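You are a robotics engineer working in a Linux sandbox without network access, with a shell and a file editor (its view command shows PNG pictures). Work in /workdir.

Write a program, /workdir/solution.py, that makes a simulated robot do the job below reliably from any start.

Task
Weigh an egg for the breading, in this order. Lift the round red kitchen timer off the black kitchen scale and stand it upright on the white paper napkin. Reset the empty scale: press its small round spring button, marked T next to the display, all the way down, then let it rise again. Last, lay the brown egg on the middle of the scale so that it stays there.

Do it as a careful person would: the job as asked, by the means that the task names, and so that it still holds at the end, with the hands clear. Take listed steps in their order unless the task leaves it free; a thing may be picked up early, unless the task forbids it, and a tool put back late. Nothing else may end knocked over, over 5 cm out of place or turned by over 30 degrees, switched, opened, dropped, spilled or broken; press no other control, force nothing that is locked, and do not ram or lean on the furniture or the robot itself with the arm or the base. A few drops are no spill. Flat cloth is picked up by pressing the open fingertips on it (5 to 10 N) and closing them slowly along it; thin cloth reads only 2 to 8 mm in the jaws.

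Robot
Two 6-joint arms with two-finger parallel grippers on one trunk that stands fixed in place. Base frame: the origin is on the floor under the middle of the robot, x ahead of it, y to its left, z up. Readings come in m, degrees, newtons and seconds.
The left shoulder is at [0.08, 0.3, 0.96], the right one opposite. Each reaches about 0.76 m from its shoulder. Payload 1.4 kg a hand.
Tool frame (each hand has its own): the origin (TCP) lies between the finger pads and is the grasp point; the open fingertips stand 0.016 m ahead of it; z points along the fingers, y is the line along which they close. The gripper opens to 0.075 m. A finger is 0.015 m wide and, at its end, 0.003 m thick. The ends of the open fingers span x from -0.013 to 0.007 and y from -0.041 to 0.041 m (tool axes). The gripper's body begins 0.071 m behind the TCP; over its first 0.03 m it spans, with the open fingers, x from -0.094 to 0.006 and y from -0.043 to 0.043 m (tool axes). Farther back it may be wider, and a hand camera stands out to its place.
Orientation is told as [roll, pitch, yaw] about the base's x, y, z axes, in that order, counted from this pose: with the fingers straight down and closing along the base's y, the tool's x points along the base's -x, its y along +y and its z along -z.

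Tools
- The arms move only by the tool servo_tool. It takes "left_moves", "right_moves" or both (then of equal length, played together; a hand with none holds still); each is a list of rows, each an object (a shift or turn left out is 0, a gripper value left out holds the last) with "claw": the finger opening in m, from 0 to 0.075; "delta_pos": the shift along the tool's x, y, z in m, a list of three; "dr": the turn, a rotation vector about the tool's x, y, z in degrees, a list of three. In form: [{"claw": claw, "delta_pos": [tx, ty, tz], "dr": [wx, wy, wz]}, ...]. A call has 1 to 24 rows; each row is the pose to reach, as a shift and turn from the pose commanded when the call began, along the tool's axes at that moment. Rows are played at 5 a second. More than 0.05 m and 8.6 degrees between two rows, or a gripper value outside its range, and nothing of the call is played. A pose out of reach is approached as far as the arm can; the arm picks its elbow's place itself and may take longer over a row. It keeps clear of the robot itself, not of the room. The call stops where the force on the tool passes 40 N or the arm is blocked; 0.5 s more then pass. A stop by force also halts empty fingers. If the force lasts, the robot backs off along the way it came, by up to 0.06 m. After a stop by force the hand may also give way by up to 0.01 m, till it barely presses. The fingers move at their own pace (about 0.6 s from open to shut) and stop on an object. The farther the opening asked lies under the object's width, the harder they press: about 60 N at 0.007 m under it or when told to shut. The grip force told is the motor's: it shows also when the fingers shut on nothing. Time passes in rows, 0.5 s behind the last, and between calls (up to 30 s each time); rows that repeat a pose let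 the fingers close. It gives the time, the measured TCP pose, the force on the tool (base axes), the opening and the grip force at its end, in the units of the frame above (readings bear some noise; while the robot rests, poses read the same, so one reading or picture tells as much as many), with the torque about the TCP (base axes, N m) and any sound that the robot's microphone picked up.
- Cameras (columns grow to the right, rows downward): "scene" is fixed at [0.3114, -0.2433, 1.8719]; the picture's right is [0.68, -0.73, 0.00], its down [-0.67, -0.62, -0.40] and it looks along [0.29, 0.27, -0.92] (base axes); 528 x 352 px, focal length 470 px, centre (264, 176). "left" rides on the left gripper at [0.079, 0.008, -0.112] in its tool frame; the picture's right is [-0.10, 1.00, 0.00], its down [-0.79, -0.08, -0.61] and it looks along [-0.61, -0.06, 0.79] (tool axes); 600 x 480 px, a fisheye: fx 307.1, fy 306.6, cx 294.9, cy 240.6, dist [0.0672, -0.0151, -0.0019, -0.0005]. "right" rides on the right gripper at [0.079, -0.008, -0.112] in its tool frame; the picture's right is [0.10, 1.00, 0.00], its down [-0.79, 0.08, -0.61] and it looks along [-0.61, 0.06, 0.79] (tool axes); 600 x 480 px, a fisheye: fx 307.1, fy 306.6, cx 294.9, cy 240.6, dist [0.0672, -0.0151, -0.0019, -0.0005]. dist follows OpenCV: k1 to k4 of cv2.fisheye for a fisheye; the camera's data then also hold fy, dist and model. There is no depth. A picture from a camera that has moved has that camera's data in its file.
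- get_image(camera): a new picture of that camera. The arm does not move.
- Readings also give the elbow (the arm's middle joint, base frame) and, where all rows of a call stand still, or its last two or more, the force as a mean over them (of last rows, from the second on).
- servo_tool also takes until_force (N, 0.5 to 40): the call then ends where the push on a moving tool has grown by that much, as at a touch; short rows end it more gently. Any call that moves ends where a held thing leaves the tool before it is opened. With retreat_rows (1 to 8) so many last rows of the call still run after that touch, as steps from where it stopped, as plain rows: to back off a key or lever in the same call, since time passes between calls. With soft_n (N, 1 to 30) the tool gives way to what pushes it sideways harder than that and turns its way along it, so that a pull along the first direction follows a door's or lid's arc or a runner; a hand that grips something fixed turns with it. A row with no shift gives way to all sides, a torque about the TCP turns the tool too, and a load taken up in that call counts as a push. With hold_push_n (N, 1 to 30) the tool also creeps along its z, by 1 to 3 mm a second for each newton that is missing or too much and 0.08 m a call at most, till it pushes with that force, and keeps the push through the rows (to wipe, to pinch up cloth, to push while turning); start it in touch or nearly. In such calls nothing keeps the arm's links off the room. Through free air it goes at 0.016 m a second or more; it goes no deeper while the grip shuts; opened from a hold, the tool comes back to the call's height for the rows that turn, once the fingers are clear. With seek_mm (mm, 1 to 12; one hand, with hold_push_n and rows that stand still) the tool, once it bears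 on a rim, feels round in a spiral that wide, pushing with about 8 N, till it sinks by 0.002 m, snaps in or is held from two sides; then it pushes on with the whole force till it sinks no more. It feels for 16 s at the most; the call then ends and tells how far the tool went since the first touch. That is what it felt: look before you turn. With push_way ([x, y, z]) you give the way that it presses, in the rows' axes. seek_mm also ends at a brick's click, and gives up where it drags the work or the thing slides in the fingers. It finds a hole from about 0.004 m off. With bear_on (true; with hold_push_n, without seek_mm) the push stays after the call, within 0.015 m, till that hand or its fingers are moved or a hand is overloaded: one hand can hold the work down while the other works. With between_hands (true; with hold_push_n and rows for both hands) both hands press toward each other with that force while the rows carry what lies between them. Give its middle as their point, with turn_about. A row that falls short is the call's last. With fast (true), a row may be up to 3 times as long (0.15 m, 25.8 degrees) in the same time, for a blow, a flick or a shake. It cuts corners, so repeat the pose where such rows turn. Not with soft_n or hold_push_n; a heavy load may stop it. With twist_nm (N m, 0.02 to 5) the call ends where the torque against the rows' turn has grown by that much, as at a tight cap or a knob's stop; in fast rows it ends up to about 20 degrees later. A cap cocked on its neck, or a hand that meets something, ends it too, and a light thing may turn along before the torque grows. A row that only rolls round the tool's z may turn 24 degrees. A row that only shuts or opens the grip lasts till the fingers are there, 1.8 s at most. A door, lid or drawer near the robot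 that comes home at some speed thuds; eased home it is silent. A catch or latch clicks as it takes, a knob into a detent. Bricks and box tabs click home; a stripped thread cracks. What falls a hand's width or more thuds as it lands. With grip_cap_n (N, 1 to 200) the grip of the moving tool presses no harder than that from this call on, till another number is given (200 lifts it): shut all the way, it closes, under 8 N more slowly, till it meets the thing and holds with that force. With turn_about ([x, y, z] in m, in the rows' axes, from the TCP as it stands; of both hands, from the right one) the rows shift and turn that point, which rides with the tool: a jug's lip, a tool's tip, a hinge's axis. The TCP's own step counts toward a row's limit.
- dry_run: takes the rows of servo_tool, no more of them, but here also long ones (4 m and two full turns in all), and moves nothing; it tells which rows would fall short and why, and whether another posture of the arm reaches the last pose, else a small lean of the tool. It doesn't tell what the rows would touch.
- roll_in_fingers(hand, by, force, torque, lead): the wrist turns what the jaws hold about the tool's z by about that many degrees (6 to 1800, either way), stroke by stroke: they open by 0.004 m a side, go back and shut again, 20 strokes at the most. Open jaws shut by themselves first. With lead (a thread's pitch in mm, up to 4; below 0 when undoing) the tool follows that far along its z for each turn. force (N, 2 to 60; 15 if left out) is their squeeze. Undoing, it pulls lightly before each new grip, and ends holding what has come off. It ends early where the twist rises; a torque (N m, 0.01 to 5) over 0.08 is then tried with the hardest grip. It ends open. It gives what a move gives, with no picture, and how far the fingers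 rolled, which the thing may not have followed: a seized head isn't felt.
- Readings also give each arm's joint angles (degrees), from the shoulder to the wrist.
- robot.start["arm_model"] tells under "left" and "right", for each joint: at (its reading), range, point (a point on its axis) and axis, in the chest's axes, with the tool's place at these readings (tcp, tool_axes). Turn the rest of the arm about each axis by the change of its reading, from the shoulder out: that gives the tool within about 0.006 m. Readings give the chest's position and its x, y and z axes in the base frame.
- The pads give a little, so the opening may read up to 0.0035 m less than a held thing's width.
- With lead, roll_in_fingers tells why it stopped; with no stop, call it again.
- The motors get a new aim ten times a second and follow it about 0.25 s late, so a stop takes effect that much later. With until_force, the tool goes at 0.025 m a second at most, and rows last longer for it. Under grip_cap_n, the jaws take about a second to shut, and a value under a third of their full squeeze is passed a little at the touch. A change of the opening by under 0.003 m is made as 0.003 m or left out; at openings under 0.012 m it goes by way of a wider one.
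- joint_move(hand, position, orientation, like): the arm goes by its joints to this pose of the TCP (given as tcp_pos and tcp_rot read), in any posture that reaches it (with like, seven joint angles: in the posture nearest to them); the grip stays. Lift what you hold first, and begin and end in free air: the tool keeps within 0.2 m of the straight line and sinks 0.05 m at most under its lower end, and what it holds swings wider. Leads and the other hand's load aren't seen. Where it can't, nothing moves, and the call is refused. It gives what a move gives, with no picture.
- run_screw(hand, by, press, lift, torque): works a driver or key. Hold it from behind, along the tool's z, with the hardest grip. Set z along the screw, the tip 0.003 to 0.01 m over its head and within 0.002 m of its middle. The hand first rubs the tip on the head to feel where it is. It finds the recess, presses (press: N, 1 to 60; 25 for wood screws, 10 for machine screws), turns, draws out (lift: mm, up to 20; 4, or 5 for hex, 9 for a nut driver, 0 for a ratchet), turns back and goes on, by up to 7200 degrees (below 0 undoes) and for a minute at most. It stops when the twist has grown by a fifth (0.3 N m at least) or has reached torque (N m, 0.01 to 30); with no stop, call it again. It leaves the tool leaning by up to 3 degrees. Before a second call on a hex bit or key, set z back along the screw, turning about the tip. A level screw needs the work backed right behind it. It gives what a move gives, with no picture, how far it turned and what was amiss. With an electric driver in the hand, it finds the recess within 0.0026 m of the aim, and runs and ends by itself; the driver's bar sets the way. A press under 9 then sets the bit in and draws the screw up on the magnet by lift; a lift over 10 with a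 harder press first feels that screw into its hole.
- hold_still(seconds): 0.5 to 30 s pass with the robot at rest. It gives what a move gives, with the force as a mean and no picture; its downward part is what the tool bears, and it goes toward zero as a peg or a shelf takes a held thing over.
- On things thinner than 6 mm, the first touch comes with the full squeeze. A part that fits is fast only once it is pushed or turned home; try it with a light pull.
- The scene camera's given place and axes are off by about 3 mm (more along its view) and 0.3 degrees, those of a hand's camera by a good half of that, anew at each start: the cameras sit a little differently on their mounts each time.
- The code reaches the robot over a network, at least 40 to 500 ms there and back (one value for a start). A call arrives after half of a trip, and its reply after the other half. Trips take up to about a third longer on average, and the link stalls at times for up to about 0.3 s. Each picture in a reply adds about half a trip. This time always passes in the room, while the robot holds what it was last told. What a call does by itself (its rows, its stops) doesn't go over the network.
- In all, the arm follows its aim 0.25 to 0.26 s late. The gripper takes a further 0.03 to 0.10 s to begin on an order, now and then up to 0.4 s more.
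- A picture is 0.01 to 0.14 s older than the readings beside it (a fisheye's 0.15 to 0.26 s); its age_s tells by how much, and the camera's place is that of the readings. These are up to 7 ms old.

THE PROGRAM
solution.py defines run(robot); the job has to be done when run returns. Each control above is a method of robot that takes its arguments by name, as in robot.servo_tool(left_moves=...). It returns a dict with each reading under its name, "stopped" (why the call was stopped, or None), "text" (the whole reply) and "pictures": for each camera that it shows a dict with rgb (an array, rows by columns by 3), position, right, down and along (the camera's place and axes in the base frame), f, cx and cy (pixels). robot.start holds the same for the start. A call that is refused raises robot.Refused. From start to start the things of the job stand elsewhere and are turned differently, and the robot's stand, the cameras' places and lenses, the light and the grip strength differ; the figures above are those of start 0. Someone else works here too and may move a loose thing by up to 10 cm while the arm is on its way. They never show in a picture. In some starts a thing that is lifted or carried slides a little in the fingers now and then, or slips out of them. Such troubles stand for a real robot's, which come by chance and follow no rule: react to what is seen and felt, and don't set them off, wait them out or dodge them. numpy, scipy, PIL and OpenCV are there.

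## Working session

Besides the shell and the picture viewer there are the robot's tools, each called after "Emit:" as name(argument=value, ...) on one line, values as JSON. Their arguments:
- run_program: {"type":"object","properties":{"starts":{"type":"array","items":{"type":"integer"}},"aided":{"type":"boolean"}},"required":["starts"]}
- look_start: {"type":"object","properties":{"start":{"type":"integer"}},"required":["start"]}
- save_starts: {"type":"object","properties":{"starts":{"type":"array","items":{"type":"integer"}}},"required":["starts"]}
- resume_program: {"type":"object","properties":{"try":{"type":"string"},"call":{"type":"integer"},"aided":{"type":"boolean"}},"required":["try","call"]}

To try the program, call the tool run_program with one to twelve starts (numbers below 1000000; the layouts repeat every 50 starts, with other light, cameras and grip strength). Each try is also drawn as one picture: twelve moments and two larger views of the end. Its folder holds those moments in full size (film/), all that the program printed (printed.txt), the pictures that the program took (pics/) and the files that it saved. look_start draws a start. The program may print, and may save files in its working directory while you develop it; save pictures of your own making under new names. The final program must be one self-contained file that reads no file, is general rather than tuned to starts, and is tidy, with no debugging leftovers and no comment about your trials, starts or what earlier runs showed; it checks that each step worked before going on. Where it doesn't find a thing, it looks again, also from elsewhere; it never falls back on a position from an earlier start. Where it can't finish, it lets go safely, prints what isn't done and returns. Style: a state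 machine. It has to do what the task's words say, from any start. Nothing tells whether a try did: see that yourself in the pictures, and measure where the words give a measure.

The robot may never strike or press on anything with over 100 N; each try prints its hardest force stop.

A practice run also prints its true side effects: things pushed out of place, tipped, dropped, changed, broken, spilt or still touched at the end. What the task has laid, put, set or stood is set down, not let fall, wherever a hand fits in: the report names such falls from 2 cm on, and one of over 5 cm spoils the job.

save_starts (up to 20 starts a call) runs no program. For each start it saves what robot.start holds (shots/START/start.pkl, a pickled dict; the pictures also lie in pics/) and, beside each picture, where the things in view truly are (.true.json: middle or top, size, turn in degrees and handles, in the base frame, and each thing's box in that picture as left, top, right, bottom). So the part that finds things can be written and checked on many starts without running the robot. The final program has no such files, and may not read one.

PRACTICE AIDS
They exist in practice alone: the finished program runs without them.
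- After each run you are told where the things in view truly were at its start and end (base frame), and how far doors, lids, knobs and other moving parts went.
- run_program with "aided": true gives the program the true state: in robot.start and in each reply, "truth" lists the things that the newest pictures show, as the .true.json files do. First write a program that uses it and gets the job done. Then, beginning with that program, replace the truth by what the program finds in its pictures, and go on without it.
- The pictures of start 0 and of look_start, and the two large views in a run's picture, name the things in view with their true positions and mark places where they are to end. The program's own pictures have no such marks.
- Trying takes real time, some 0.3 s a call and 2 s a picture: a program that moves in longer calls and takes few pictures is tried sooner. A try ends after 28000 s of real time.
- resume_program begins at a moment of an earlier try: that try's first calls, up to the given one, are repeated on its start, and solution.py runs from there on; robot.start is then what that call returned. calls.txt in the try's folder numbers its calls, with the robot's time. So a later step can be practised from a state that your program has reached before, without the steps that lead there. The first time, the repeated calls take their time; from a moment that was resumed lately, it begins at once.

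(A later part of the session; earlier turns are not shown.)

Emit:
run_program(starts=[20,21,22,23,24,25,26,27,28,29,30,31], aided=false)

```text
start 20: the program ran to its end; ended at 138 s after 91 calls; force stops 0; side effects: none; picture: runs/023_start20/film.png
truly, at the start (base frame, m): kitchen timer middle [0.56, 0.05, 0.935], turned -90.0 degrees; paper napkin middle [0.518, -0.172, 0.901], its own corners [[0.429, -0.14, 0.9], [0.51, -0.266, 0.9], [0.51, -0.266, 0.901], [0.429, -0.14, 0.901]], 54% lying open; kitchen scale tare button middle [0.454, -0.005, 0.919], slid to -0.0 (shut 0.0, open 0.002); egg middle [0.573, 0.348, 0.921], turned 162.0 degrees; kitchen scale pan top [0.558, 0.05, 0.918], turned -90.0 degrees; dial middle [0.56, 0.05, 0.966], turned to 0.0 degrees (shut 0.0, open 355.0); kitchen scale middle [0.54, 0.05, 0.909], turned -90.0 degrees; small ramekin middle [0.645, 0.525, 0.923], turned -90.0 degrees; rectangular dish middle [0.722, 0.303, 0.934], turned -90.0 degrees; tongs middle [0.639, -0.562, 0.915], turned -92.0 degrees
truly, at the end (base frame, m): kitchen timer middle [0.519, -0.172, 0.918], turned -106.0 degrees; paper napkin middle [0.518, -0.172, 0.901], its own corners [[0.429, -0.14, 0.9], [0.51, -0.266, 0.9], [0.51, -0.266, 0.901], [0.429, -0.14, 0.901]], 54% lying open; kitchen scale tare button middle [0.454, -0.005, 0.919], slid to -0.0 (shut 0.0, open 0.002); egg middle [0.546, 0.047, 0.937], turned 144.0 degrees; kitchen scale pan top [0.558, 0.05, 0.918], turned -90.0 degrees; dial middle [0.519, -0.172, 0.949], turned to 0.0 degrees (shut 0.0, open 355.0); tongs middle [0.639, -0.562, 0.915], turned -92.0 degrees; small ramekin middle [0.645, 0.525, 0.923], turned -90.0 degrees
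truly, parts that move: kitchen scale tare button slides from 0 (shut) to 2 (open) mm: -0 at the start, -0 to 2 on the way, -0 at the end; dial turns from 0 (shut) to 355 (open) degrees: 0 at the start, 0 to 0 on the way, 0 at the end
The job is done.

start 21: the program ran to its end; ended at 134 s after 92 calls; force stops 0; side effects: none; picture: runs/023_start21/film.png
truly, at the start (base frame, m): kitchen timer middle [0.56, 0.05, 0.935], turned -90.0 degrees; paper napkin middle [0.518, -0.172, 0.901], its own corners [[0.429, -0.14, 0.9], [0.51, -0.266, 0.9], [0.51, -0.266, 0.901], [0.429, -0.14, 0.901]], 54% lying open; kitchen scale tare button middle [0.454, -0.005, 0.919], slid to -0.0 (shut 0.0, open 0.002); egg middle [0.363, 0.186, 0.921], turned -101.0 degrees; kitchen scale pan top [0.558, 0.05, 0.918], turned -90.0 degrees; dial middle [0.56, 0.05, 0.966], turned to 0.0 degrees (shut 0.0, open 355.0); kitchen scale middle [0.54, 0.05, 0.909], turned -90.0 degrees; small ramekin middle [0.645, 0.525, 0.923], turned -90.0 degrees; tongs middle [0.639, -0.562, 0.915], turned -92.0 degrees; rectangular dish middle [0.722, 0.303, 0.934], turned -90.0 degrees; fork middle [0.69, 0.445, 0.911], turned -4.0 degrees
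truly, at the end (base frame, m): kitchen timer middle [0.519, -0.171, 0.918], turned -109.0 degrees; paper napkin middle [0.518, -0.172, 0.901], its own corners [[0.429, -0.14, 0.9], [0.51, -0.266, 0.9], [0.51, -0.266, 0.901], [0.429, -0.14, 0.901]], 54% lying open; kitchen scale tare button middle [0.454, -0.005, 0.919], slid to -0.0 (shut 0.0, open 0.002); egg middle [0.555, 0.042, 0.937], turned -148.0 degrees; kitchen scale pan top [0.558, 0.05, 0.918], turned -90.0 degrees; dial middle [0.519, -0.171, 0.949], turned to 0.0 degrees (shut 0.0, open 355.0); small ramekin middle [0.645, 0.525, 0.923], turned -90.0 degrees; tongs middle [0.639, -0.562, 0.915], turned -92.0 degrees
truly, parts that move: kitchen scale tare button slides from 0 (shut) to 2 (open) mm: -0 at the start, -0 to 2 on the way, -0 at the end; dial turns from 0 (shut) to 355 (open) degrees: 0 at the start, 0 to 0 on the way, 0 at the end
The job is done.

start 22: the program ran to its end; ended at 142 s after 87 calls; force stops 0; side effects: none; picture: runs/023_start22/film.png
truly, at the start (base frame, m): kitchen timer middle [0.56, 0.1, 0.935], turned -90.0 degrees; paper napkin middle [0.518, -0.122, 0.901], its own corners [[0.429, -0.09, 0.9], [0.51, -0.216, 0.9], [0.51, -0.216, 0.901], [0.429, -0.09, 0.901]], 54% lying open; kitchen scale tare button middle [0.454, 0.045, 0.919], slid to -0.0 (shut 0.0, open 0.002); egg middle [0.538, 0.261, 0.921], turned 64.0 degrees; kitchen scale pan top [0.558, 0.1, 0.918], turned -90.0 degrees; dial middle [0.56, 0.1, 0.966], turned to 0.0 degrees (shut 0.0, open 355.0); kitchen scale middle [0.54, 0.1, 0.909], turned -90.0 degrees; tongs middle [0.639, -0.512, 0.915], turned -92.0 degrees; rectangular dish middle [0.722, 0.353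, 0.934], turned -90.0 degrees
truly, at the end (base frame, m): kitchen timer middle [0.523, -0.127, 0.918], turned -111.0 degrees; paper napkin middle [0.518, -0.122, 0.901], its own corners [[0.429, -0.09, 0.9], [0.51, -0.216, 0.9], [0.51, -0.216, 0.901], [0.429, -0.09, 0.901]], 54% lying open; kitchen scale tare button middle [0.454, 0.045, 0.919], slid to -0.0 (shut 0.0, open 0.002); egg middle [0.568, 0.106, 0.937], turned -11.0 degrees; kitchen scale pan top [0.558, 0.1, 0.918], turned -90.0 degrees; tongs middle [0.639, -0.512, 0.915], turned -92.0 degrees; small ramekin middle [0.645, 0.575, 0.923], turned -90.0 degrees
truly, parts that move: kitchen scale tare button slides from 0 (shut) to 2 (open) mm: -0 at the start, -0 to 2 on the way, -0 at the end; dial turns from 0 (shut) to 355 (open) degrees: 0 at the start, 0 to 0 on the way, 0 at the end
The job is done.

start 23: the program ran to its end; ended at 129 s after 94 calls; force stops 0; side effects: none; picture: runs/023_start23/film.png
truly, at the start (base frame, m): kitchen timer middle [0.61, 0.05, 0.935], turned -90.0 degrees; paper napkin middle [0.568, -0.172, 0.901], its own corners [[0.479, -0.14, 0.9], [0.56, -0.266, 0.9], [0.56, -0.266, 0.901], [0.479, -0.14, 0.901]], 54% lying open; kitchen scale tare button middle [0.504, -0.005, 0.919], slid to -0.0 (shut 0.0, open 0.002); egg middle [0.624, 0.222, 0.921], turned 105.0 degrees; kitchen scale pan top [0.608, 0.05, 0.918], turned -90.0 degrees; kitchen scale middle [0.59, 0.05, 0.909], turned -90.0 degrees; dial middle [0.61, 0.05, 0.966], turned to 0.0 degrees (shut 0.0, open 355.0); small ramekin middle [0.695, 0.525, 0.923], turned -90.0 degrees; teaspoon middle [0.725, -0.38, 0.907], turned -2.0 degrees
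truly, at the end (base frame, m): kitchen timer middle [0.566, -0.173, 0.918], turned -108.0 degrees; paper napkin middle [0.568, -0.172, 0.901], its own corners [[0.479, -0.14, 0.9], [0.56, -0.266, 0.9], [0.56, -0.266, 0.901], [0.479, -0.14, 0.901]], 54% lying open; kitchen scale tare button middle [0.504, -0.005, 0.919], slid to -0.0 (shut 0.0, open 0.002); egg middle [0.605, 0.053, 0.938], turned 141.0 degrees; kitchen scale pan top [0.608, 0.05, 0.918], turned -90.0 degrees; dial middle [0.566, -0.173, 0.949], turned to 0.0 degrees (shut 0.0, open 355.0)
truly, parts that move: kitchen scale tare button slides from 0 (shut) to 2 (open) mm: -0 at the start, -0 to 2 on the way, -0 at the end; dial turns from 0 (shut) to 355 (open) degrees: 0 at the start, 0 to 0 on the way, 0 at the end
The job is done.

start 24: the program ran to its end; ended at 130 s after 91 calls; force stops 0; side effects: none; picture: runs/023_start24/film.png
truly, at the start (base frame, m): kitchen timer middle [0.61, 0.0, 0.935], turned -90.0 degrees; paper napkin middle [0.568, -0.222, 0.901], its own corners [[0.479, -0.19, 0.9], [0.56, -0.316, 0.9], [0.56, -0.316, 0.901], [0.479, -0.19, 0.901]], 54% lying open; kitchen scale tare button middle [0.504, -0.055, 0.919], slid to -0.0 (shut 0.0, open 0.002); egg middle [0.458, 0.262, 0.921], turned 23.0 degrees; kitchen scale pan top [0.608, 0.0, 0.918], turned -90.0 degrees; kitchen scale middle [0.59, 0.0, 0.909], turned -90.0 degrees; small ramekin middle [0.695, 0.475, 0.923], turned -90.0 degrees; dial middle [0.61, 0.0, 0.966], turned to 0.0 degrees (shut 0.0, open 355.0)
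truly, at the end (base frame, m): kitchen timer middle [0.569, -0.223, 0.918], turned -110.0 degrees; paper napkin middle [0.568, -0.222, 0.901], its own corners [[0.479, -0.19, 0.9], [0.56, -0.316, 0.9], [0.56, -0.316, 0.901], [0.479, -0.19, 0.901]], 54% lying open; kitchen scale tare button middle [0.504, -0.055, 0.919], slid to -0.0 (shut 0.0, open 0.002); egg middle [0.62, 0.0, 0.937], turned -30.0 degrees; kitchen scale pan top [0.608, 0.0, 0.918], turned -90.0 degrees; dial middle [0.569, -0.223, 0.949], turned to 0.0 degrees (shut 0.0, open 355.0)
truly, parts that move: kitchen scale tare button slides from 0 (shut) to 2 (open) mm: -0 at the start, -0 to 2 on the way, -0 at the end; dial turns from 0 (shut) to 355 (open) degrees: 0 at the start, 0 to 0 on the way, 0 at the end
The job is done.

start 25: the program ran to its end; ended at 140 s after 91 calls; force stops 0; side effects: none; picture: runs/023_start25/film.png
truly, at the start (base frame, m): kitchen timer middle [0.61, 0.05, 0.935], turned -90.0 degrees; paper napkin middle [0.568, -0.172, 0.901], its own corners [[0.479, -0.14, 0.9], [0.56, -0.266, 0.9], [0.56, -0.266, 0.901], [0.479, -0.14, 0.901]], 54% lying open; kitchen scale tare button middle [0.504, -0.005, 0.919], slid to -0.0 (shut 0.0, open 0.002); egg middle [0.447, 0.256, 0.921], turned 177.0 degrees; kitchen scale pan top [0.608, 0.05, 0.918], turned -90.0 degrees; kitchen scale middle [0.59, 0.05, 0.909], turned -90.0 degrees; dial middle [0.61, 0.05, 0.966], turned to 0.0 degrees (shut 0.0, open 355.0); teaspoon middle [0.725, -0.38, 0.907], turned -2.0 degrees
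truly, at the end (base frame, m): kitchen timer middle [0.568, -0.172, 0.918], turned -108.0 degrees; paper napkin middle [0.568, -0.172, 0.901], its own corners [[0.479, -0.14, 0.9], [0.56, -0.266, 0.9], [0.56, -0.266, 0.901], [0.479, -0.14, 0.901]], 54% lying open; kitchen scale tare button middle [0.504, -0.005, 0.919], slid to -0.0 (shut 0.0, open 0.002); egg middle [0.604, 0.052, 0.939], turned 159.0 degrees; kitchen scale pan top [0.608, 0.05, 0.918], turned -90.0 degrees; dial middle [0.568, -0.172, 0.949], turned to 0.1 degrees (shut 0.0, open 355.0)
truly, parts that move: kitchen scale tare button slides from 0 (shut) to 2 (open) mm: -0 at the start, -0 to 2 on the way, -0 at the end; dial turns from 0 (shut) to 355 (open) degrees: 0 at the start, 0 to 0.1 on the way, 0.1 at the end
The job is done.

start 26: the program ran to its end; ended at 186 s after 121 calls; force stops 0; side effects: none; picture: runs/023_start26/film.png
truly, at the start (base frame, m): kitchen timer middle [0.56, 0.05, 0.935], turned -90.0 degrees; paper napkin middle [0.518, -0.172, 0.901], its own corners [[0.429, -0.14, 0.9], [0.51, -0.266, 0.9], [0.51, -0.266, 0.901], [0.429, -0.14, 0.901]], 54% lying open; kitchen scale tare button middle [0.454, -0.005, 0.919], slid to -0.0 (shut 0.0, open 0.002); egg middle [0.468, 0.222, 0.921], turned -98.0 degrees; kitchen scale pan top [0.558, 0.05, 0.918], turned -90.0 degrees; dial middle [0.56, 0.05, 0.966], turned to 0.0 degrees (shut 0.0, open 355.0); kitchen scale middle [0.54, 0.05, 0.909], turned -90.0 degrees; small ramekin middle [0.645, 0.525, 0.923], turned -90.0 degrees; rectangular dish middle [0.722, 0.303, 0.934], turned -90.0 degrees; tongs middle [0.639, -0.562, 0.915], turned -92.0 degrees; fork middle [0.69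, 0.445, 0.911], turned -4.0 degrees
truly, at the end (base frame, m): kitchen timer middle [0.518, -0.173, 0.918], turned -109.0 degrees; paper napkin middle [0.518, -0.172, 0.901], its own corners [[0.429, -0.14, 0.9], [0.51, -0.266, 0.9], [0.51, -0.266, 0.901], [0.429, -0.14, 0.901]], 54% lying open; kitchen scale tare button middle [0.454, -0.005, 0.919], slid to -0.0 (shut 0.0, open 0.002); egg middle [0.561, 0.042, 0.937], turned -38.0 degrees; kitchen scale pan top [0.558, 0.05, 0.918], turned -90.0 degrees; dial middle [0.518, -0.173, 0.949], turned to 0.0 degrees (shut 0.0, open 355.0); tongs middle [0.639, -0.562, 0.915], turned -92.0 degrees; small ramekin middle [0.645, 0.525, 0.923], turned -90.0 degrees
truly, parts that move: kitchen scale tare button slides from 0 (shut) to 2 (open) mm: -0 at the start, -0 to 2 on the way, -0 at the end; dial turns from 0 (shut) to 355 (open) degrees: 0 at the start, 0 to 0 on the way, 0 at the end
The job is done.

start 27: the program ran to its end; ended at 149 s after 93 calls; force stops 0; side effects: none; picture: runs/023_start27/film.png
truly, at the start (base frame, m): kitchen timer middle [0.61, 0.05, 0.935], turned -90.0 degrees; paper napkin middle [0.568, -0.172, 0.901], its own corners [[0.479, -0.14, 0.9], [0.56, -0.266, 0.9], [0.56, -0.266, 0.901], [0.479, -0.14, 0.901]], 54% lying open; kitchen scale tare button middle [0.504, -0.005, 0.919], slid to -0.0 (shut 0.0, open 0.002); egg middle [0.569, 0.354, 0.921], turned -5.0 degrees; kitchen scale pan top [0.608, 0.05, 0.918], turned -90.0 degrees; kitchen scale middle [0.59, 0.05, 0.909], turned -90.0 degrees; dial middle [0.61, 0.05, 0.966], turned to 0.0 degrees (shut 0.0, open 355.0); teaspoon middle [0.725, -0.38, 0.907], turned -2.0 degrees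; small ramekin middle [0.695, 0.525, 0.923], turned -90.0 degrees
truly, at the end (base frame, m): kitchen timer middle [0.568, -0.171, 0.918], turned -108.0 degrees; paper napkin middle [0.568, -0.172, 0.901], its own corners [[0.479, -0.14, 0.9], [0.56, -0.266, 0.9], [0.56, -0.266, 0.901], [0.479, -0.14, 0.901]], 54% lying open; kitchen scale tare button middle [0.504, -0.005, 0.919], slid to -0.0 (shut 0.0, open 0.002); egg middle [0.62, 0.044, 0.937], turned -30.0 degrees; kitchen scale pan top [0.608, 0.05, 0.918], turned -90.0 degrees
truly, parts that move: kitchen scale tare button slides from 0 (shut) to 2 (open) mm: -0 at the start, -0 to 2 on the way, -0 at the end; dial turns from 0 (shut) to 355 (open) degrees: 0 at the start, 0 to 0 on the way, 0 at the end
The job is done.

start 28: the program ran to its end; ended at 155 s after 94 calls; force stops 0; side effects: none; picture: runs/023_start28/film.png
truly, at the start (base frame, m): kitchen timer middle [0.66, 0.05, 0.935], turned -90.0 degrees; paper napkin middle [0.618, -0.172, 0.901], its own corners [[0.529, -0.14, 0.9], [0.61, -0.266, 0.9], [0.61, -0.266, 0.901], [0.529, -0.14, 0.901]], 54% lying open; kitchen scale tare button middle [0.554, -0.005, 0.919], slid to -0.0 (shut 0.0, open 0.002); egg middle [0.526, 0.299, 0.921], turned -122.0 degrees; kitchen scale pan top [0.658, 0.05, 0.918], turned -90.0 degrees; kitchen scale middle [0.64, 0.05, 0.909], turned -90.0 degrees; dial middle [0.66, 0.05, 0.966], turned to 0.0 degrees (shut 0.0, open 355.0)
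truly, at the end (base frame, m): kitchen timer middle [0.619, -0.172, 0.918], turned -106.0 degrees; paper napkin middle [0.618, -0.172, 0.901], its own corners [[0.529, -0.14, 0.9], [0.61, -0.266, 0.9], [0.61, -0.266, 0.901], [0.529, -0.14, 0.901]], 54% lying open; kitchen scale tare button middle [0.554, -0.005, 0.919], slid to -0.0 (shut 0.0, open 0.002); egg middle [0.647, 0.046, 0.937], turned 151.0 degrees; kitchen scale pan top [0.658, 0.05, 0.918], turned -90.0 degrees
truly, parts that move: kitchen scale tare button slides from 0 (shut) to 2 (open) mm: -0 at the start, -0 to 2 on the way, -0 at the end; dial turns from 0 (shut) to 355 (open) degrees: 0 at the start, 0 to 0.2 on the way, 0.2 at the end
The job is done.

start 29: the program ran to its end; ended at 148 s after 92 calls; force stops 0; side effects: none; picture: runs/023_start29/film.png
truly, at the start (base frame, m): kitchen timer middle [0.61, 0.05, 0.935], turned -90.0 degrees; paper napkin middle [0.568, -0.172, 0.901], its own corners [[0.479, -0.14, 0.9], [0.56, -0.266, 0.9], [0.56, -0.266, 0.901], [0.479, -0.14, 0.901]], 54% lying open; kitchen scale tare button middle [0.504, -0.005, 0.919], slid to -0.0 (shut 0.0, open 0.002); egg middle [0.465, 0.227, 0.921], turned -42.0 degrees; kitchen scale pan top [0.608, 0.05, 0.918], turned -90.0 degrees; kitchen scale middle [0.59, 0.05, 0.909], turned -90.0 degrees; dial middle [0.61, 0.05, 0.966], turned to 0.0 degrees (shut 0.0, open 355.0); small ramekin middle [0.695, 0.525, 0.923], turned -90.0 degrees
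truly, at the end (base frame, m): kitchen timer middle [0.568, -0.171, 0.918], turned -102.0 degrees; paper napkin middle [0.568, -0.172, 0.901], its own corners [[0.479, -0.14, 0.9], [0.56, -0.266, 0.9], [0.56, -0.266, 0.901], [0.479, -0.14, 0.901]], 54% lying open; kitchen scale tare button middle [0.504, -0.005, 0.919], slid to -0.0 (shut 0.0, open 0.002); egg middle [0.62, 0.045, 0.937], turned -33.0 degrees; kitchen scale pan top [0.608, 0.05, 0.918], turned -90.0 degrees
truly, parts that move: kitchen scale tare button slides from 0 (shut) to 2 (open) mm: -0 at the start, -0 to 2 on the way, -0 at the end; dial turns from 0 (shut) to 355 (open) degrees: 0 at the start, 0 to 0.2 on the way, 0.1 at the end
The job is done.

start 30: the program ran to its end; ended at 126 s after 89 calls; force stops 0; side effects: none; picture: runs/023_start30/film.png
truly, at the start (base frame, m): kitchen timer middle [0.61, 0.05, 0.935], turned -90.0 degrees; paper napkin middle [0.568, -0.172, 0.901], its own corners [[0.479, -0.14, 0.9], [0.56, -0.266, 0.9], [0.56, -0.266, 0.901], [0.479, -0.14, 0.901]], 54% lying open; kitchen scale tare button middle [0.504, -0.005, 0.919], slid to -0.0 (shut 0.0, open 0.002); egg middle [0.538, 0.241, 0.921], turned -44.0 degrees; kitchen scale pan top [0.608, 0.05, 0.918], turned -90.0 degrees; kitchen scale middle [0.59, 0.05, 0.909], turned -90.0 degrees; dial middle [0.61, 0.05, 0.966], turned to 0.0 degrees (shut 0.0, open 355.0); teaspoon middle [0.725, -0.38, 0.907], turned -2.0 degrees
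truly, at the end (base frame, m): kitchen timer middle [0.569, -0.171, 0.918], turned -108.0 degrees; paper napkin middle [0.568, -0.172, 0.901], its own corners [[0.479, -0.14, 0.9], [0.56, -0.266, 0.9], [0.56, -0.266, 0.901], [0.479, -0.14, 0.901]], 54% lying open; kitchen scale tare button middle [0.504, -0.005, 0.919], slid to -0.0 (shut 0.0, open 0.002); egg middle [0.616, 0.045, 0.939], turned -33.0 degrees; kitchen scale pan top [0.608, 0.05, 0.918], turned -90.0 degrees
truly, parts that move: kitchen scale tare button slides from 0 (shut) to 2 (open) mm: -0 at the start, -0 to 2 on the way, -0 at the end; dial turns from 0 (shut) to 355 (open) degrees: 0 at the start, 0 to 0 on the way, 0 at the end
The job is done.

start 31: the program ran to its end; ended at 148 s after 97 calls; force stops 0; side effects: none; picture: runs/023_start31/film.png
truly, at the start (base frame, m): kitchen timer middle [0.61, 0.05, 0.935], turned -90.0 degrees; paper napkin middle [0.568, -0.172, 0.901], its own corners [[0.479, -0.14, 0.9], [0.56, -0.266, 0.9], [0.56, -0.266, 0.901], [0.479, -0.14, 0.901]], 54% lying open; kitchen scale tare button middle [0.504, -0.005, 0.919], slid to -0.0 (shut 0.0, open 0.002); egg middle [0.55, 0.265, 0.921], turned 66.0 degrees; kitchen scale pan top [0.608, 0.05, 0.918], turned -90.0 degrees; kitchen scale middle [0.59, 0.05, 0.909], turned -90.0 degrees; dial middle [0.61, 0.05, 0.966], turned to 0.0 degrees (shut 0.0, open 355.0); teaspoon middle [0.725, -0.38, 0.907], turned -2.0 degrees
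truly, at the end (base frame, m): kitchen timer middle [0.571, -0.171, 0.918], turned -116.0 degrees; paper napkin middle [0.568, -0.172, 0.901], its own corners [[0.479, -0.14, 0.9], [0.56, -0.266, 0.9], [0.56, -0.266, 0.901], [0.479, -0.14, 0.901]], 54% lying open; kitchen scale tare button middle [0.504, -0.005, 0.919], slid to -0.0 (shut 0.0, open 0.002); egg middle [0.62, 0.051, 0.937], turned -17.0 degrees; kitchen scale pan top [0.608, 0.05, 0.918], turned -90.0 degrees
truly, parts that move: kitchen scale tare button slides from 0 (shut) to 2 (open) mm: -0 at the start, -0 to 2 on the way, -0 at the end; dial turns from 0 (shut) to 355 (open) degrees: 0 at the start, 0 to 0 on the way, 0 at the end
The job is done.
```

```bash
cd /workdir; cat > dev/ends.py <<'E'
import sys,glob,cv2,numpy as np
ims=[]
for pat in sys.argv[1:]:
  for d in sorted(glob.glob(f'/workdir/runs/{pat}_*'),key=lambda s:int(s.split('start')[1])):
    f=sorted(glob.glob(d+'/pics/*_scene.png'))[-1]; im=cv2.imread(f)
    im=cv2.resize(im[70:330,170:430],(320,320),interpolation=cv2.INTER_CUBIC); cv2.putText(im,d.split('start')[1],(5,22),0,0.7,(255,255,0),2); ims.append(im)
while len(ims)%4: ims.append(0*ims[0])
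cv2.imwrite('/tmp/m1.png',np.vstack([np.hstack(ims[i:i+4]) for i in range(0,len(ims),4)]))
E
python3 dev/ends.py 023
```

```text
(no output)
```

View /tmp/m1.png

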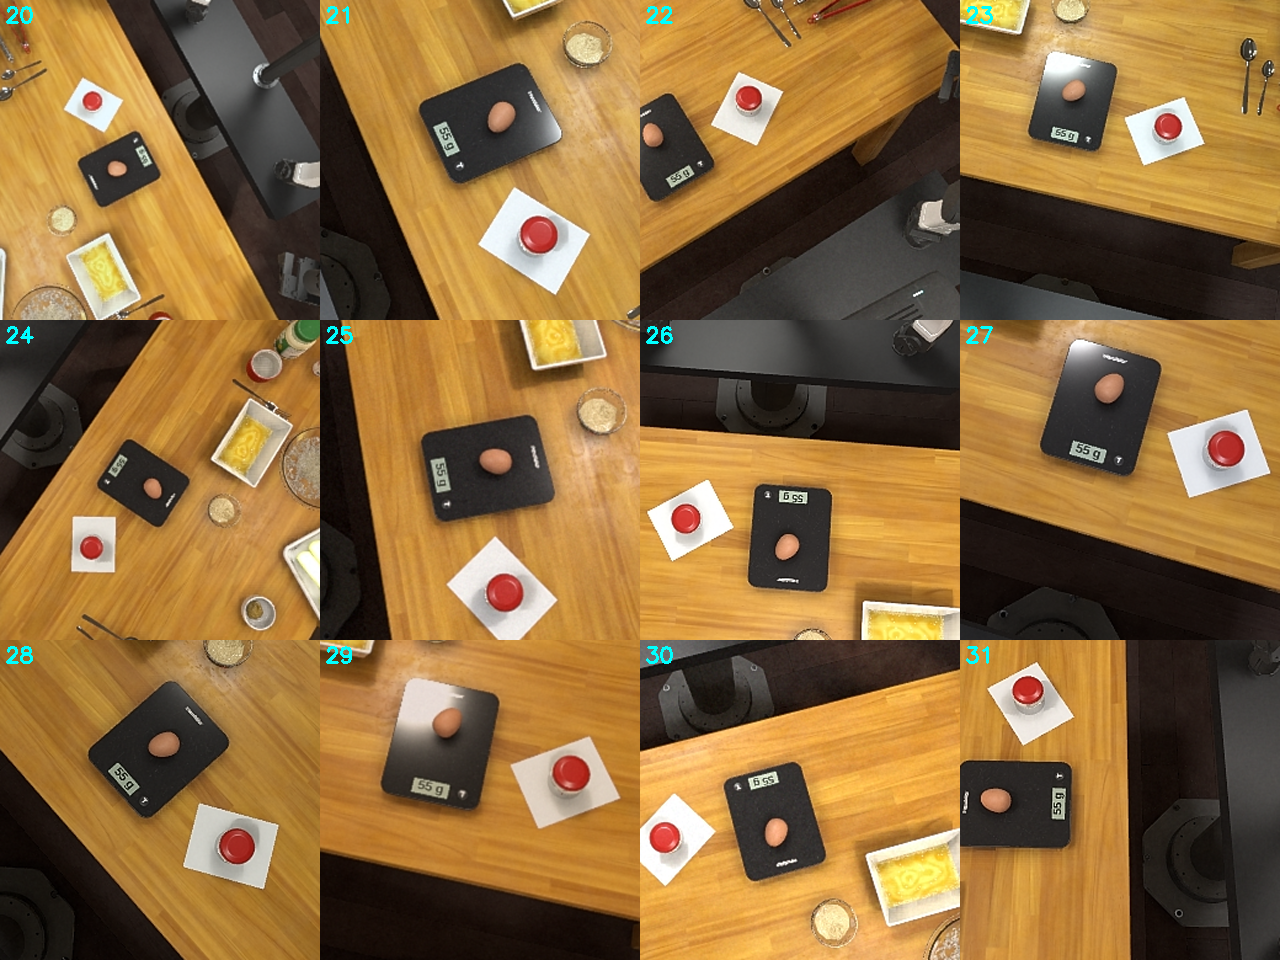

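Emit:
run_program(starts=[32,33,34,35,36,37,38,39,40,41,42,43], aided=false)

```text
start 32: the program ran to its end; ended at 136 s after 89 calls; force stops 0; side effects: none; picture: runs/024_start32/film.png
truly, at the start (base frame, m): kitchen timer middle [0.56, 0.05, 0.935], turned -90.0 degrees; paper napkin middle [0.518, -0.172, 0.901], its own corners [[0.429, -0.14, 0.9], [0.51, -0.266, 0.9], [0.51, -0.266, 0.901], [0.429, -0.14, 0.901]], 54% lying open; kitchen scale tare button middle [0.454, -0.005, 0.919], slid to -0.0 (shut 0.0, open 0.002); egg middle [0.37, 0.254, 0.921], turned 57.0 degrees; kitchen scale pan top [0.558, 0.05, 0.918], turned -90.0 degrees; dial middle [0.56, 0.05, 0.966], turned to 0.0 degrees (shut 0.0, open 355.0); kitchen scale middle [0.54, 0.05, 0.909], turned -90.0 degrees; small ramekin middle [0.645, 0.525, 0.923], turned -90.0 degrees; rectangular dish middle [0.722, 0.303, 0.934], turned -90.0 degrees; tongs middle [0.639, -0.562, 0.915], turned -92.0 degrees; fork middle [0.69, 0.445, 0.911], turned -4.0 degrees
truly, at the end (base frame, m): kitchen timer middle [0.52, -0.173, 0.918], turned -109.0 degrees; paper napkin middle [0.518, -0.172, 0.901], its own corners [[0.429, -0.14, 0.9], [0.51, -0.266, 0.9], [0.51, -0.266, 0.901], [0.429, -0.14, 0.901]], 54% lying open; kitchen scale tare button middle [0.454, -0.005, 0.919], slid to -0.0 (shut 0.0, open 0.002); egg middle [0.569, 0.052, 0.937], turned -18.0 degrees; kitchen scale pan top [0.558, 0.05, 0.918], turned -90.0 degrees; dial middle [0.52, -0.173, 0.949], turned to 0.0 degrees (shut 0.0, open 355.0); small ramekin middle [0.645, 0.525, 0.923], turned -90.0 degrees; tongs middle [0.639, -0.562, 0.915], turned -92.0 degrees
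truly, parts that move: kitchen scale tare button slides from 0 (shut) to 2 (open) mm: -0 at the start, -0 to 2 on the way, -0 at the end; dial turns from 0 (shut) to 355 (open) degrees: 0 at the start, 0 to 0 on the way, 0 at the end
The job is done.

start 33: the program ran to its end; ended at 152 s after 96 calls; force stops 0; side effects: none; picture: runs/024_start33/film.png
truly, at the start (base frame, m): kitchen timer middle [0.61, 0.0, 0.935], turned -90.0 degrees; paper napkin middle [0.568, -0.222, 0.901], its own corners [[0.479, -0.19, 0.9], [0.56, -0.316, 0.9], [0.56, -0.316, 0.901], [0.479, -0.19, 0.901]], 54% lying open; kitchen scale tare button middle [0.504, -0.055, 0.919], slid to -0.0 (shut 0.0, open 0.002); egg middle [0.538, 0.161, 0.921], turned -74.0 degrees; kitchen scale pan top [0.608, 0.0, 0.918], turned -90.0 degrees; kitchen scale middle [0.59, 0.0, 0.909], turned -90.0 degrees; small ramekin middle [0.695, 0.475, 0.923], turned -90.0 degrees; dial middle [0.61, 0.0, 0.966], turned to 0.0 degrees (shut 0.0, open 355.0)
truly, at the end (base frame, m): kitchen timer middle [0.57, -0.222, 0.918], turned -108.0 degrees; paper napkin middle [0.568, -0.222, 0.901], its own corners [[0.479, -0.189, 0.9], [0.56, -0.316, 0.9], [0.56, -0.316, 0.901], [0.48, -0.189, 0.901]], 54% lying open; kitchen scale tare button middle [0.504, -0.055, 0.919], slid to -0.0 (shut 0.0, open 0.002); egg middle [0.615, -0.004, 0.937], turned -43.0 degrees; kitchen scale pan top [0.608, 0.0, 0.918], turned -90.0 degrees; dial middle [0.57, -0.222, 0.949], turned to 0.9 degrees (shut 0.0, open 355.0)
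truly, parts that move: kitchen scale tare button slides from 0 (shut) to 2 (open) mm: -0 at the start, -0 to 2 on the way, -0 at the end; dial turns from 0 (shut) to 355 (open) degrees: 0 at the start, 0 to 2.2 on the way, 0.9 at the end
The job is done.

start 34: the program ran to its end; ended at 220 s after 128 calls; force stops 0; side effects: none; picture: runs/024_start34/film.png
truly, at the start (base frame, m): kitchen timer middle [0.56, -0.15, 0.935], turned -90.0 degrees; paper napkin middle [0.518, -0.372, 0.901], its own corners [[0.429, -0.34, 0.9], [0.51, -0.466, 0.9], [0.51, -0.466, 0.901], [0.429, -0.34, 0.901]], 54% lying open; kitchen scale tare button middle [0.454, -0.205, 0.919], slid to -0.0 (shut 0.0, open 0.002); egg middle [0.428, 0.158, 0.921], turned 93.0 degrees; kitchen scale pan top [0.558, -0.15, 0.918], turned -90.0 degrees; small ramekin middle [0.645, 0.325, 0.923], turned -90.0 degrees; lid middle [0.675, 0.43, 1.021], turned -80.0 degrees; mayonnaise jar middle [0.675, 0.43, 0.963], turned -80.0 degrees; lid middle [0.64, 0.525, 0.983], turned -102.0 degrees; mustard jar middle [0.64, 0.525, 0.943], turned -102.0 degrees; fork middle [0.69, 0.245, 0.911], turned -4.0 degrees; kitchen scale middle [0.54, -0.15, 0.909], turned -90.0 degrees
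truly, at the end (base frame, m): kitchen timer middle [0.513, -0.368, 0.918], turned -113.0 degrees; paper napkin middle [0.518, -0.372, 0.901], its own corners [[0.429, -0.34, 0.9], [0.51, -0.466, 0.9], [0.51, -0.466, 0.901], [0.429, -0.34, 0.901]], 54% lying open; kitchen scale tare button middle [0.454, -0.205, 0.919], slid to -0.0 (shut 0.0, open 0.002); egg middle [0.559, -0.144, 0.937], turned 10.0 degrees; kitchen scale pan top [0.558, -0.15, 0.918], turned -90.0 degrees; dial middle [0.513, -0.368, 0.949], turned to 0.0 degrees (shut 0.0, open 355.0); lid middle [0.64, 0.525, 0.983], turned -102.0 degrees; mustard jar middle [0.64, 0.525, 0.943], turned -102.0 degrees; lid middle [0.675, 0.43, 1.021], turned -80.0 degrees; mayonnaise jar middle [0.675, 0.43, 0.963], turned -80.0 degrees
truly, parts that move: kitchen scale tare button slides from 0 (shut) to 2 (open) mm: -0 at the start, -0 to 2 on the way, -0 at the end; dial turns from 0 (shut) to 355 (open) degrees: 0 at the start, 0 to 0 on the way, 0 at the end
take: the right hand does not see the timer where it was
The job is done.

start 35: the program ran to its end; ended at 133 s after 97 calls; force stops 0; side effects: none; picture: runs/024_start35/film.png
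truly, at the start (base frame, m): kitchen timer middle [0.61, 0.0, 0.935], turned -90.0 degrees; paper napkin middle [0.568, -0.222, 0.901], its own corners [[0.479, -0.19, 0.9], [0.56, -0.316, 0.9], [0.56, -0.316, 0.901], [0.479, -0.19, 0.901]], 54% lying open; kitchen scale tare button middle [0.504, -0.055, 0.919], slid to -0.0 (shut 0.0, open 0.002); egg middle [0.589, 0.266, 0.921], turned 104.0 degrees; kitchen scale pan top [0.608, 0.0, 0.918], turned -90.0 degrees; kitchen scale middle [0.59, 0.0, 0.909], turned -90.0 degrees; small ramekin middle [0.695, 0.475, 0.923], turned -90.0 degrees; dial middle [0.61, 0.0, 0.966], turned to 0.0 degrees (shut 0.0, open 355.0)
truly, at the end (base frame, m): kitchen timer middle [0.572, -0.222, 0.918], turned -108.0 degrees; paper napkin middle [0.568, -0.222, 0.901], its own corners [[0.479, -0.19, 0.9], [0.56, -0.316, 0.9], [0.56, -0.316, 0.901], [0.479, -0.19, 0.901]], 54% lying open; kitchen scale tare button middle [0.504, -0.055, 0.919], slid to -0.0 (shut 0.0, open 0.002); egg middle [0.597, -0.002, 0.937], turned 137.0 degrees; kitchen scale pan top [0.608, 0.0, 0.918], turned -90.0 degrees; dial middle [0.572, -0.222, 0.949], turned to 0.5 degrees (shut 0.0, open 355.0)
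truly, parts that move: kitchen scale tare button slides from 0 (shut) to 2 (open) mm: -0 at the start, -0 to 2 on the way, -0 at the end; dial turns from 0 (shut) to 355 (open) degrees: 0 at the start, 0 to 1.7 on the way, 0.5 at the end
The job is done.

start 36: the program ran to its end; ended at 129 s after 88 calls; force stops 0; side effects: none; picture: runs/024_start36/film.png
truly, at the start (base frame, m): kitchen timer middle [0.56, 0.05, 0.935], turned -90.0 degrees; paper napkin middle [0.518, -0.172, 0.901], its own corners [[0.429, -0.14, 0.9], [0.51, -0.266, 0.9], [0.51, -0.266, 0.901], [0.429, -0.14, 0.901]], 54% lying open; kitchen scale tare button middle [0.454, -0.005, 0.919], slid to -0.0 (shut 0.0, open 0.002); egg middle [0.556, 0.362, 0.921], turned 161.0 degrees; kitchen scale pan top [0.558, 0.05, 0.918], turned -90.0 degrees; dial middle [0.56, 0.05, 0.966], turned to 0.0 degrees (shut 0.0, open 355.0); kitchen scale middle [0.54, 0.05, 0.909], turned -90.0 degrees; small ramekin middle [0.645, 0.525, 0.923], turned -90.0 degrees; rectangular dish middle [0.722, 0.303, 0.934], turned -90.0 degrees; tongs middle [0.639, -0.562, 0.915], turned -92.0 degrees; fork middle [0.69, 0.445, 0.911], turned -4.0 degrees
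truly, at the end (base frame, m): kitchen timer middle [0.512, -0.175, 0.918], turned -108.0 degrees; paper napkin middle [0.518, -0.172, 0.901], its own corners [[0.429, -0.14, 0.9], [0.51, -0.266, 0.9], [0.51, -0.266, 0.901], [0.429, -0.14, 0.901]], 54% lying open; kitchen scale tare button middle [0.454, -0.005, 0.919], slid to -0.0 (shut 0.0, open 0.002); egg middle [0.543, 0.051, 0.937], turned 141.0 degrees; kitchen scale pan top [0.558, 0.05, 0.918], turned -90.0 degrees; tongs middle [0.639, -0.562, 0.915], turned -92.0 degrees; dial middle [0.512, -0.175, 0.949], turned to 0.0 degrees (shut 0.0, open 355.0); small ramekin middle [0.645, 0.525, 0.923], turned -90.0 degrees
truly, parts that move: kitchen scale tare button slides from 0 (shut) to 2 (open) mm: -0 at the start, -0 to 2 on the way, -0 at the end; dial turns from 0 (shut) to 355 (open) degrees: 0 at the start, 0 to 0 on the way, 0 at the end
The job is done.

start 37: the program ran to its end; ended at 189 s after 101 calls; force stops 0; side effects: none; picture: runs/024_start37/film.png
truly, at the start (base frame, m): kitchen timer middle [0.61, 0.0, 0.935], turned -90.0 degrees; paper napkin middle [0.568, -0.222, 0.901], its own corners [[0.479, -0.19, 0.9], [0.56, -0.316, 0.9], [0.56, -0.316, 0.901], [0.479, -0.19, 0.901]], 54% lying open; kitchen scale tare button middle [0.504, -0.055, 0.919], slid to -0.0 (shut 0.0, open 0.002); egg middle [0.553, 0.311, 0.921], turned 8.0 degrees; kitchen scale pan top [0.608, 0.0, 0.918], turned -90.0 degrees; kitchen scale middle [0.59, 0.0, 0.909], turned -90.0 degrees; small ramekin middle [0.695, 0.475, 0.923], turned -90.0 degrees; dial middle [0.61, 0.0, 0.966], turned to 0.0 degrees (shut 0.0, open 355.0)
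truly, at the end (base frame, m): kitchen timer middle [0.569, -0.221, 0.918], turned -106.0 degrees; paper napkin middle [0.568, -0.222, 0.901], its own corners [[0.479, -0.19, 0.9], [0.56, -0.316, 0.9], [0.56, -0.316, 0.901], [0.479, -0.19, 0.901]], 54% lying open; kitchen scale tare button middle [0.504, -0.055, 0.919], slid to -0.0 (shut 0.0, open 0.002); egg middle [0.619, 0.002, 0.937], turned -23.0 degrees; kitchen scale pan top [0.608, 0.0, 0.918], turned -90.0 degrees; dial middle [0.569, -0.221, 0.949], turned to 0.0 degrees (shut 0.0, open 355.0)
truly, parts that move: kitchen scale tare button slides from 0 (shut) to 2 (open) mm: -0 at the start, -0 to 2 on the way, -0 at the end; dial turns from 0 (shut) to 355 (open) degrees: 0 at the start, 0 to 0 on the way, 0 at the end
take: the right hand does not see the timer where it was
The job is done.

start 38: the program ran to its end; ended at 155 s after 96 calls; force stops 0; side effects: none; picture: runs/024_start38/film.png
truly, at the start (base frame, m): kitchen timer middle [0.56, 0.0, 0.935], turned -90.0 degrees; paper napkin middle [0.518, -0.222, 0.901], its own corners [[0.429, -0.19, 0.9], [0.51, -0.316, 0.9], [0.51, -0.316, 0.901], [0.429, -0.19, 0.901]], 54% lying open; kitchen scale tare button middle [0.454, -0.055, 0.919], slid to -0.0 (shut 0.0, open 0.002); egg middle [0.458, 0.265, 0.921], turned -57.0 degrees; kitchen scale pan top [0.558, 0.0, 0.918], turned -90.0 degrees; dial middle [0.56, 0.0, 0.966], turned to 0.0 degrees (shut 0.0, open 355.0); kitchen scale middle [0.54, 0.0, 0.909], turned -90.0 degrees; small ramekin middle [0.645, 0.475, 0.923], turned -90.0 degrees; rectangular dish middle [0.722, 0.253, 0.934], turned -90.0 degrees; fork middle [0.69, 0.395, 0.911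], turned -4.0 degrees; tongs middle [0.639, -0.612, 0.915], turned -92.0 degrees
truly, at the end (base frame, m): kitchen timer middle [0.518, -0.221, 0.918], turned -105.0 degrees; paper napkin middle [0.518, -0.222, 0.901], its own corners [[0.429, -0.19, 0.9], [0.51, -0.316, 0.9], [0.51, -0.316, 0.901], [0.429, -0.19, 0.901]], 54% lying open; kitchen scale tare button middle [0.454, -0.055, 0.919], slid to -0.0 (shut 0.0, open 0.002); egg middle [0.566, -0.013, 0.938], turned -34.0 degrees; kitchen scale pan top [0.558, 0.0, 0.918], turned -90.0 degrees; dial middle [0.518, -0.221, 0.949], turned to 0.4 degrees (shut 0.0, open 355.0); small ramekin middle [0.645, 0.475, 0.923], turned -90.0 degrees; tongs middle [0.639, -0.612, 0.915], turned -92.0 degrees
truly, parts that move: kitchen scale tare button slides from 0 (shut) to 2 (open) mm: -0 at the start, -0 to 2 on the way, -0 at the end; dial turns from 0 (shut) to 355 (open) degrees: 0 at the start, 0 to 1.4 on the way, 0.4 at the end
The job is done.

start 39: the program ran to its end; ended at 144 s after 93 calls; force stops 0; side effects: none; picture: runs/024_start39/film.png
truly, at the start (base frame, m): kitchen timer middle [0.61, 0.0, 0.935], turned -90.0 degrees; paper napkin middle [0.568, -0.222, 0.901], its own corners [[0.479, -0.19, 0.9], [0.56, -0.316, 0.9], [0.56, -0.316, 0.901], [0.479, -0.19, 0.901]], 54% lying open; kitchen scale tare button middle [0.504, -0.055, 0.919], slid to -0.0 (shut 0.0, open 0.002); egg middle [0.489, 0.309, 0.921], turned 177.0 degrees; kitchen scale pan top [0.608, 0.0, 0.918], turned -90.0 degrees; kitchen scale middle [0.59, 0.0, 0.909], turned -90.0 degrees; small ramekin middle [0.695, 0.475, 0.923], turned -90.0 degrees; dial middle [0.61, 0.0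, 0.966], turned to 0.0 degrees (shut 0.0, open 355.0)
truly, at the end (base frame, m): kitchen timer middle [0.568, -0.222, 0.918], turned -110.0 degrees; paper napkin middle [0.568, -0.222, 0.901], its own corners [[0.479, -0.19, 0.9], [0.56, -0.316, 0.9], [0.56, -0.316, 0.901], [0.479, -0.19, 0.901]], 54% lying open; kitchen scale tare button middle [0.504, -0.055, 0.919], slid to -0.0 (shut 0.0, open 0.002); egg middle [0.598, -0.005, 0.937], turned 152.0 degrees; kitchen scale pan top [0.608, 0.0, 0.918], turned -90.0 degrees; dial middle [0.568, -0.222, 0.949], turned to 0.0 degrees (shut 0.0, open 355.0)
truly, parts that move: kitchen scale tare button slides from 0 (shut) to 2 (open) mm: -0 at the start, -0 to 2 on the way, -0 at the end; dial turns from 0 (shut) to 355 (open) degrees: 0 at the start, 0 to 0 on the way, 0 at the end
The job is done.

start 40: the program ran to its end; ended at 151 s after 93 calls; force stops 0; side effects: none; picture: runs/024_start40/film.png
truly, at the start (base frame, m): kitchen timer middle [0.56, 0.05, 0.935], turned -90.0 degrees; paper napkin middle [0.518, -0.172, 0.901], its own corners [[0.429, -0.14, 0.9], [0.51, -0.266, 0.9], [0.51, -0.266, 0.901], [0.429, -0.14, 0.901]], 54% lying open; kitchen scale tare button middle [0.454, -0.005, 0.919], slid to -0.0 (shut 0.0, open 0.002); egg middle [0.541, 0.337, 0.921], turned -112.0 degrees; kitchen scale pan top [0.558, 0.05, 0.918], turned -90.0 degrees; dial middle [0.56, 0.05, 0.966], turned to 0.0 degrees (shut 0.0, open 355.0); kitchen scale middle [0.54, 0.05, 0.909], turned -90.0 degrees; small ramekin middle [0.645, 0.525, 0.923], turned -90.0 degrees; rectangular dish middle [0.722, 0.303, 0.934], turned -90.0 degrees; tongs middle [0.639, -0.562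, 0.915], turned -92.0 degrees; fork middle [0.69, 0.445, 0.911], turned -4.0 degrees
truly, at the end (base frame, m): kitchen timer middle [0.52, -0.173, 0.918], turned -109.0 degrees; paper napkin middle [0.518, -0.172, 0.901], its own corners [[0.429, -0.14, 0.9], [0.51, -0.266, 0.9], [0.51, -0.266, 0.901], [0.429, -0.14, 0.901]], 54% lying open; kitchen scale tare button middle [0.454, -0.005, 0.919], slid to -0.0 (shut 0.0, open 0.002); egg middle [0.553, 0.05, 0.939], turned 166.0 degrees; kitchen scale pan top [0.558, 0.05, 0.918], turned -90.0 degrees; tongs middle [0.639, -0.562, 0.915], turned -92.0 degrees; small ramekin middle [0.645, 0.525, 0.923], turned -90.0 degrees; dial middle [0.52, -0.173, 0.949], turned to 0.0 degrees (shut 0.0, open 355.0)
truly, parts that move: kitchen scale tare button slides from 0 (shut) to 2 (open) mm: -0 at the start, -0 to 2 on the way, -0 at the end; dial turns from 0 (shut) to 355 (open) degrees: 0 at the start, 0 to 0 on the way, 0 at the end
The job is done.

start 41: the program ran to its end; ended at 151 s after 95 calls; force stops 0; side effects: none; picture: runs/024_start41/film.png
truly, at the start (base frame, m): kitchen timer middle [0.61, 0.0, 0.935], turned -90.0 degrees; paper napkin middle [0.568, -0.222, 0.901], its own corners [[0.479, -0.19, 0.9], [0.56, -0.316, 0.9], [0.56, -0.316, 0.901], [0.479, -0.19, 0.901]], 54% lying open; kitchen scale tare button middle [0.504, -0.055, 0.919], slid to -0.0 (shut 0.0, open 0.002); egg middle [0.481, 0.169, 0.921], turned -137.0 degrees; kitchen scale pan top [0.608, 0.0, 0.918], turned -90.0 degrees; kitchen scale middle [0.59, 0.0, 0.909], turned -90.0 degrees; small ramekin middle [0.695, 0.475, 0.923], turned -90.0 degrees; dial middle [0.61, 0.0,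 0.966], turned to 0.0 degrees (shut 0.0, open 355.0)
truly, at the end (base frame, m): kitchen timer middle [0.57, -0.222, 0.918], turned -107.0 degrees; paper napkin middle [0.568, -0.222, 0.901], its own corners [[0.479, -0.19, 0.9], [0.56, -0.316, 0.9], [0.56, -0.316, 0.901], [0.479, -0.19, 0.901]], 54% lying open; kitchen scale tare button middle [0.504, -0.055, 0.919], slid to -0.0 (shut 0.0, open 0.002); egg middle [0.603, -0.007, 0.937], turned -169.0 degrees; kitchen scale pan top [0.608, 0.0, 0.918], turned -90.0 degrees; dial middle [0.57, -0.222, 0.949], turned to 0.0 degrees (shut 0.0, open 355.0)
truly, parts that move: kitchen scale tare button slides from 0 (shut) to 2 (open) mm: -0 at the start, -0 to 2 on the way, -0 at the end; dial turns from 0 (shut) to 355 (open) degrees: 0 at the start, 0 to 1 on the way, 0 at the end
The job is done.

start 42: the program ran to its end; ended at 122 s after 86 calls; force stops 0; side effects: none; picture: runs/024_start42/film.png
truly, at the start (base frame, m): kitchen timer middle [0.56, 0.05, 0.935], turned -90.0 degrees; paper napkin middle [0.518, -0.172, 0.901], its own corners [[0.429, -0.14, 0.9], [0.51, -0.266, 0.9], [0.51, -0.266, 0.901], [0.429, -0.14, 0.901]], 54% lying open; kitchen scale tare button middle [0.454, -0.005, 0.919], slid to -0.0 (shut 0.0, open 0.002); egg middle [0.437, 0.183, 0.921], turned 31.0 degrees; kitchen scale pan top [0.558, 0.05, 0.918], turned -90.0 degrees; dial middle [0.56, 0.05, 0.966], turned to 0.0 degrees (shut 0.0, open 355.0); kitchen scale middle [0.54, 0.05, 0.909], turned -90.0 degrees; small ramekin middle [0.645, 0.525, 0.923], turned -90.0 degrees; rectangular dish middle [0.722, 0.303, 0.934], turned -90.0 degrees; tongs middle [0.639, -0.562, 0.915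], turned -92.0 degrees; fork middle [0.69, 0.445, 0.911], turned -4.0 degrees
truly, at the end (base frame, m): kitchen timer middle [0.519, -0.171, 0.918], turned -106.0 degrees; paper napkin middle [0.518, -0.172, 0.901], its own corners [[0.429, -0.14, 0.9], [0.51, -0.266, 0.9], [0.511, -0.266, 0.901], [0.429, -0.14, 0.901]], 54% lying open; kitchen scale tare button middle [0.454, -0.005, 0.919], slid to -0.0 (shut 0.0, open 0.002); egg middle [0.563, 0.045, 0.938], turned -9.0 degrees; kitchen scale pan top [0.558, 0.05, 0.918], turned -90.0 degrees; small ramekin middle [0.645, 0.525, 0.923], turned -90.0 degrees; tongs middle [0.639, -0.562, 0.915], turned -92.0 degrees; dial middle [0.519, -0.171, 0.949], turned to 0.0 degrees (shut 0.0, open 355.0)
truly, parts that move: kitchen scale tare button slides from 0 (shut) to 2 (open) mm: -0 at the start, -0 to 2 on the way, -0 at the end; dial turns from 0 (shut) to 355 (open) degrees: 0 at the start, 0 to 1 on the way, 0 at the end
The job is done.

start 43: the program ran to its end; ended at 163 s after 91 calls; force stops 0; side effects: none; picture: runs/024_start43/film.png
truly, at the start (base frame, m): kitchen timer middle [0.56, 0.05, 0.935], turned -90.0 degrees; paper napkin middle [0.518, -0.172, 0.901], its own corners [[0.429, -0.14, 0.9], [0.51, -0.266, 0.9], [0.51, -0.266, 0.901], [0.429, -0.14, 0.901]], 54% lying open; kitchen scale tare button middle [0.454, -0.005, 0.919], slid to -0.0 (shut 0.0, open 0.002); egg middle [0.413, 0.338, 0.921], turned 37.0 degrees; kitchen scale pan top [0.558, 0.05, 0.918], turned -90.0 degrees; dial middle [0.56, 0.05, 0.966], turned to 0.0 degrees (shut 0.0, open 355.0); kitchen scale middle [0.54, 0.05, 0.909], turned -90.0 degrees; small ramekin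 middle [0.645, 0.525, 0.923], turned -90.0 degrees; rectangular dish middle [0.722, 0.303, 0.934], turned -90.0 degrees; tongs middle [0.639, -0.562, 0.915], turned -92.0 degrees; fork middle [0.69, 0.445, 0.911], turned -4.0 degrees
truly, at the end (base frame, m): kitchen timer middle [0.52, -0.171, 0.918], turned -108.0 degrees; paper napkin middle [0.518, -0.172, 0.901], its own corners [[0.429, -0.14, 0.9], [0.51, -0.266, 0.9], [0.51, -0.266, 0.901], [0.429, -0.14, 0.901]], 54% lying open; kitchen scale tare button middle [0.454, -0.005, 0.919], slid to -0.0 (shut 0.0, open 0.002); egg middle [0.567, 0.052, 0.937], turned -20.0 degrees; kitchen scale pan top [0.558, 0.05, 0.918], turned -90.0 degrees; tongs middle [0.639, -0.562, 0.915], turned -92.0 degrees; small ramekin middle [0.645, 0.525, 0.923], turned -90.0 degrees; dial middle [0.52, -0.171, 0.949], turned to 0.0 degrees (shut 0.0, open 355.0)
truly, parts that move: kitchen scale tare button slides from 0 (shut) to 2 (open) mm: -0 at the start, -0 to 2 on the way, -0 at the end; dial turns from 0 (shut) to 355 (open) degrees: 0 at the start, 0 to 0 on the way, 0 at the end
The job is done.
```

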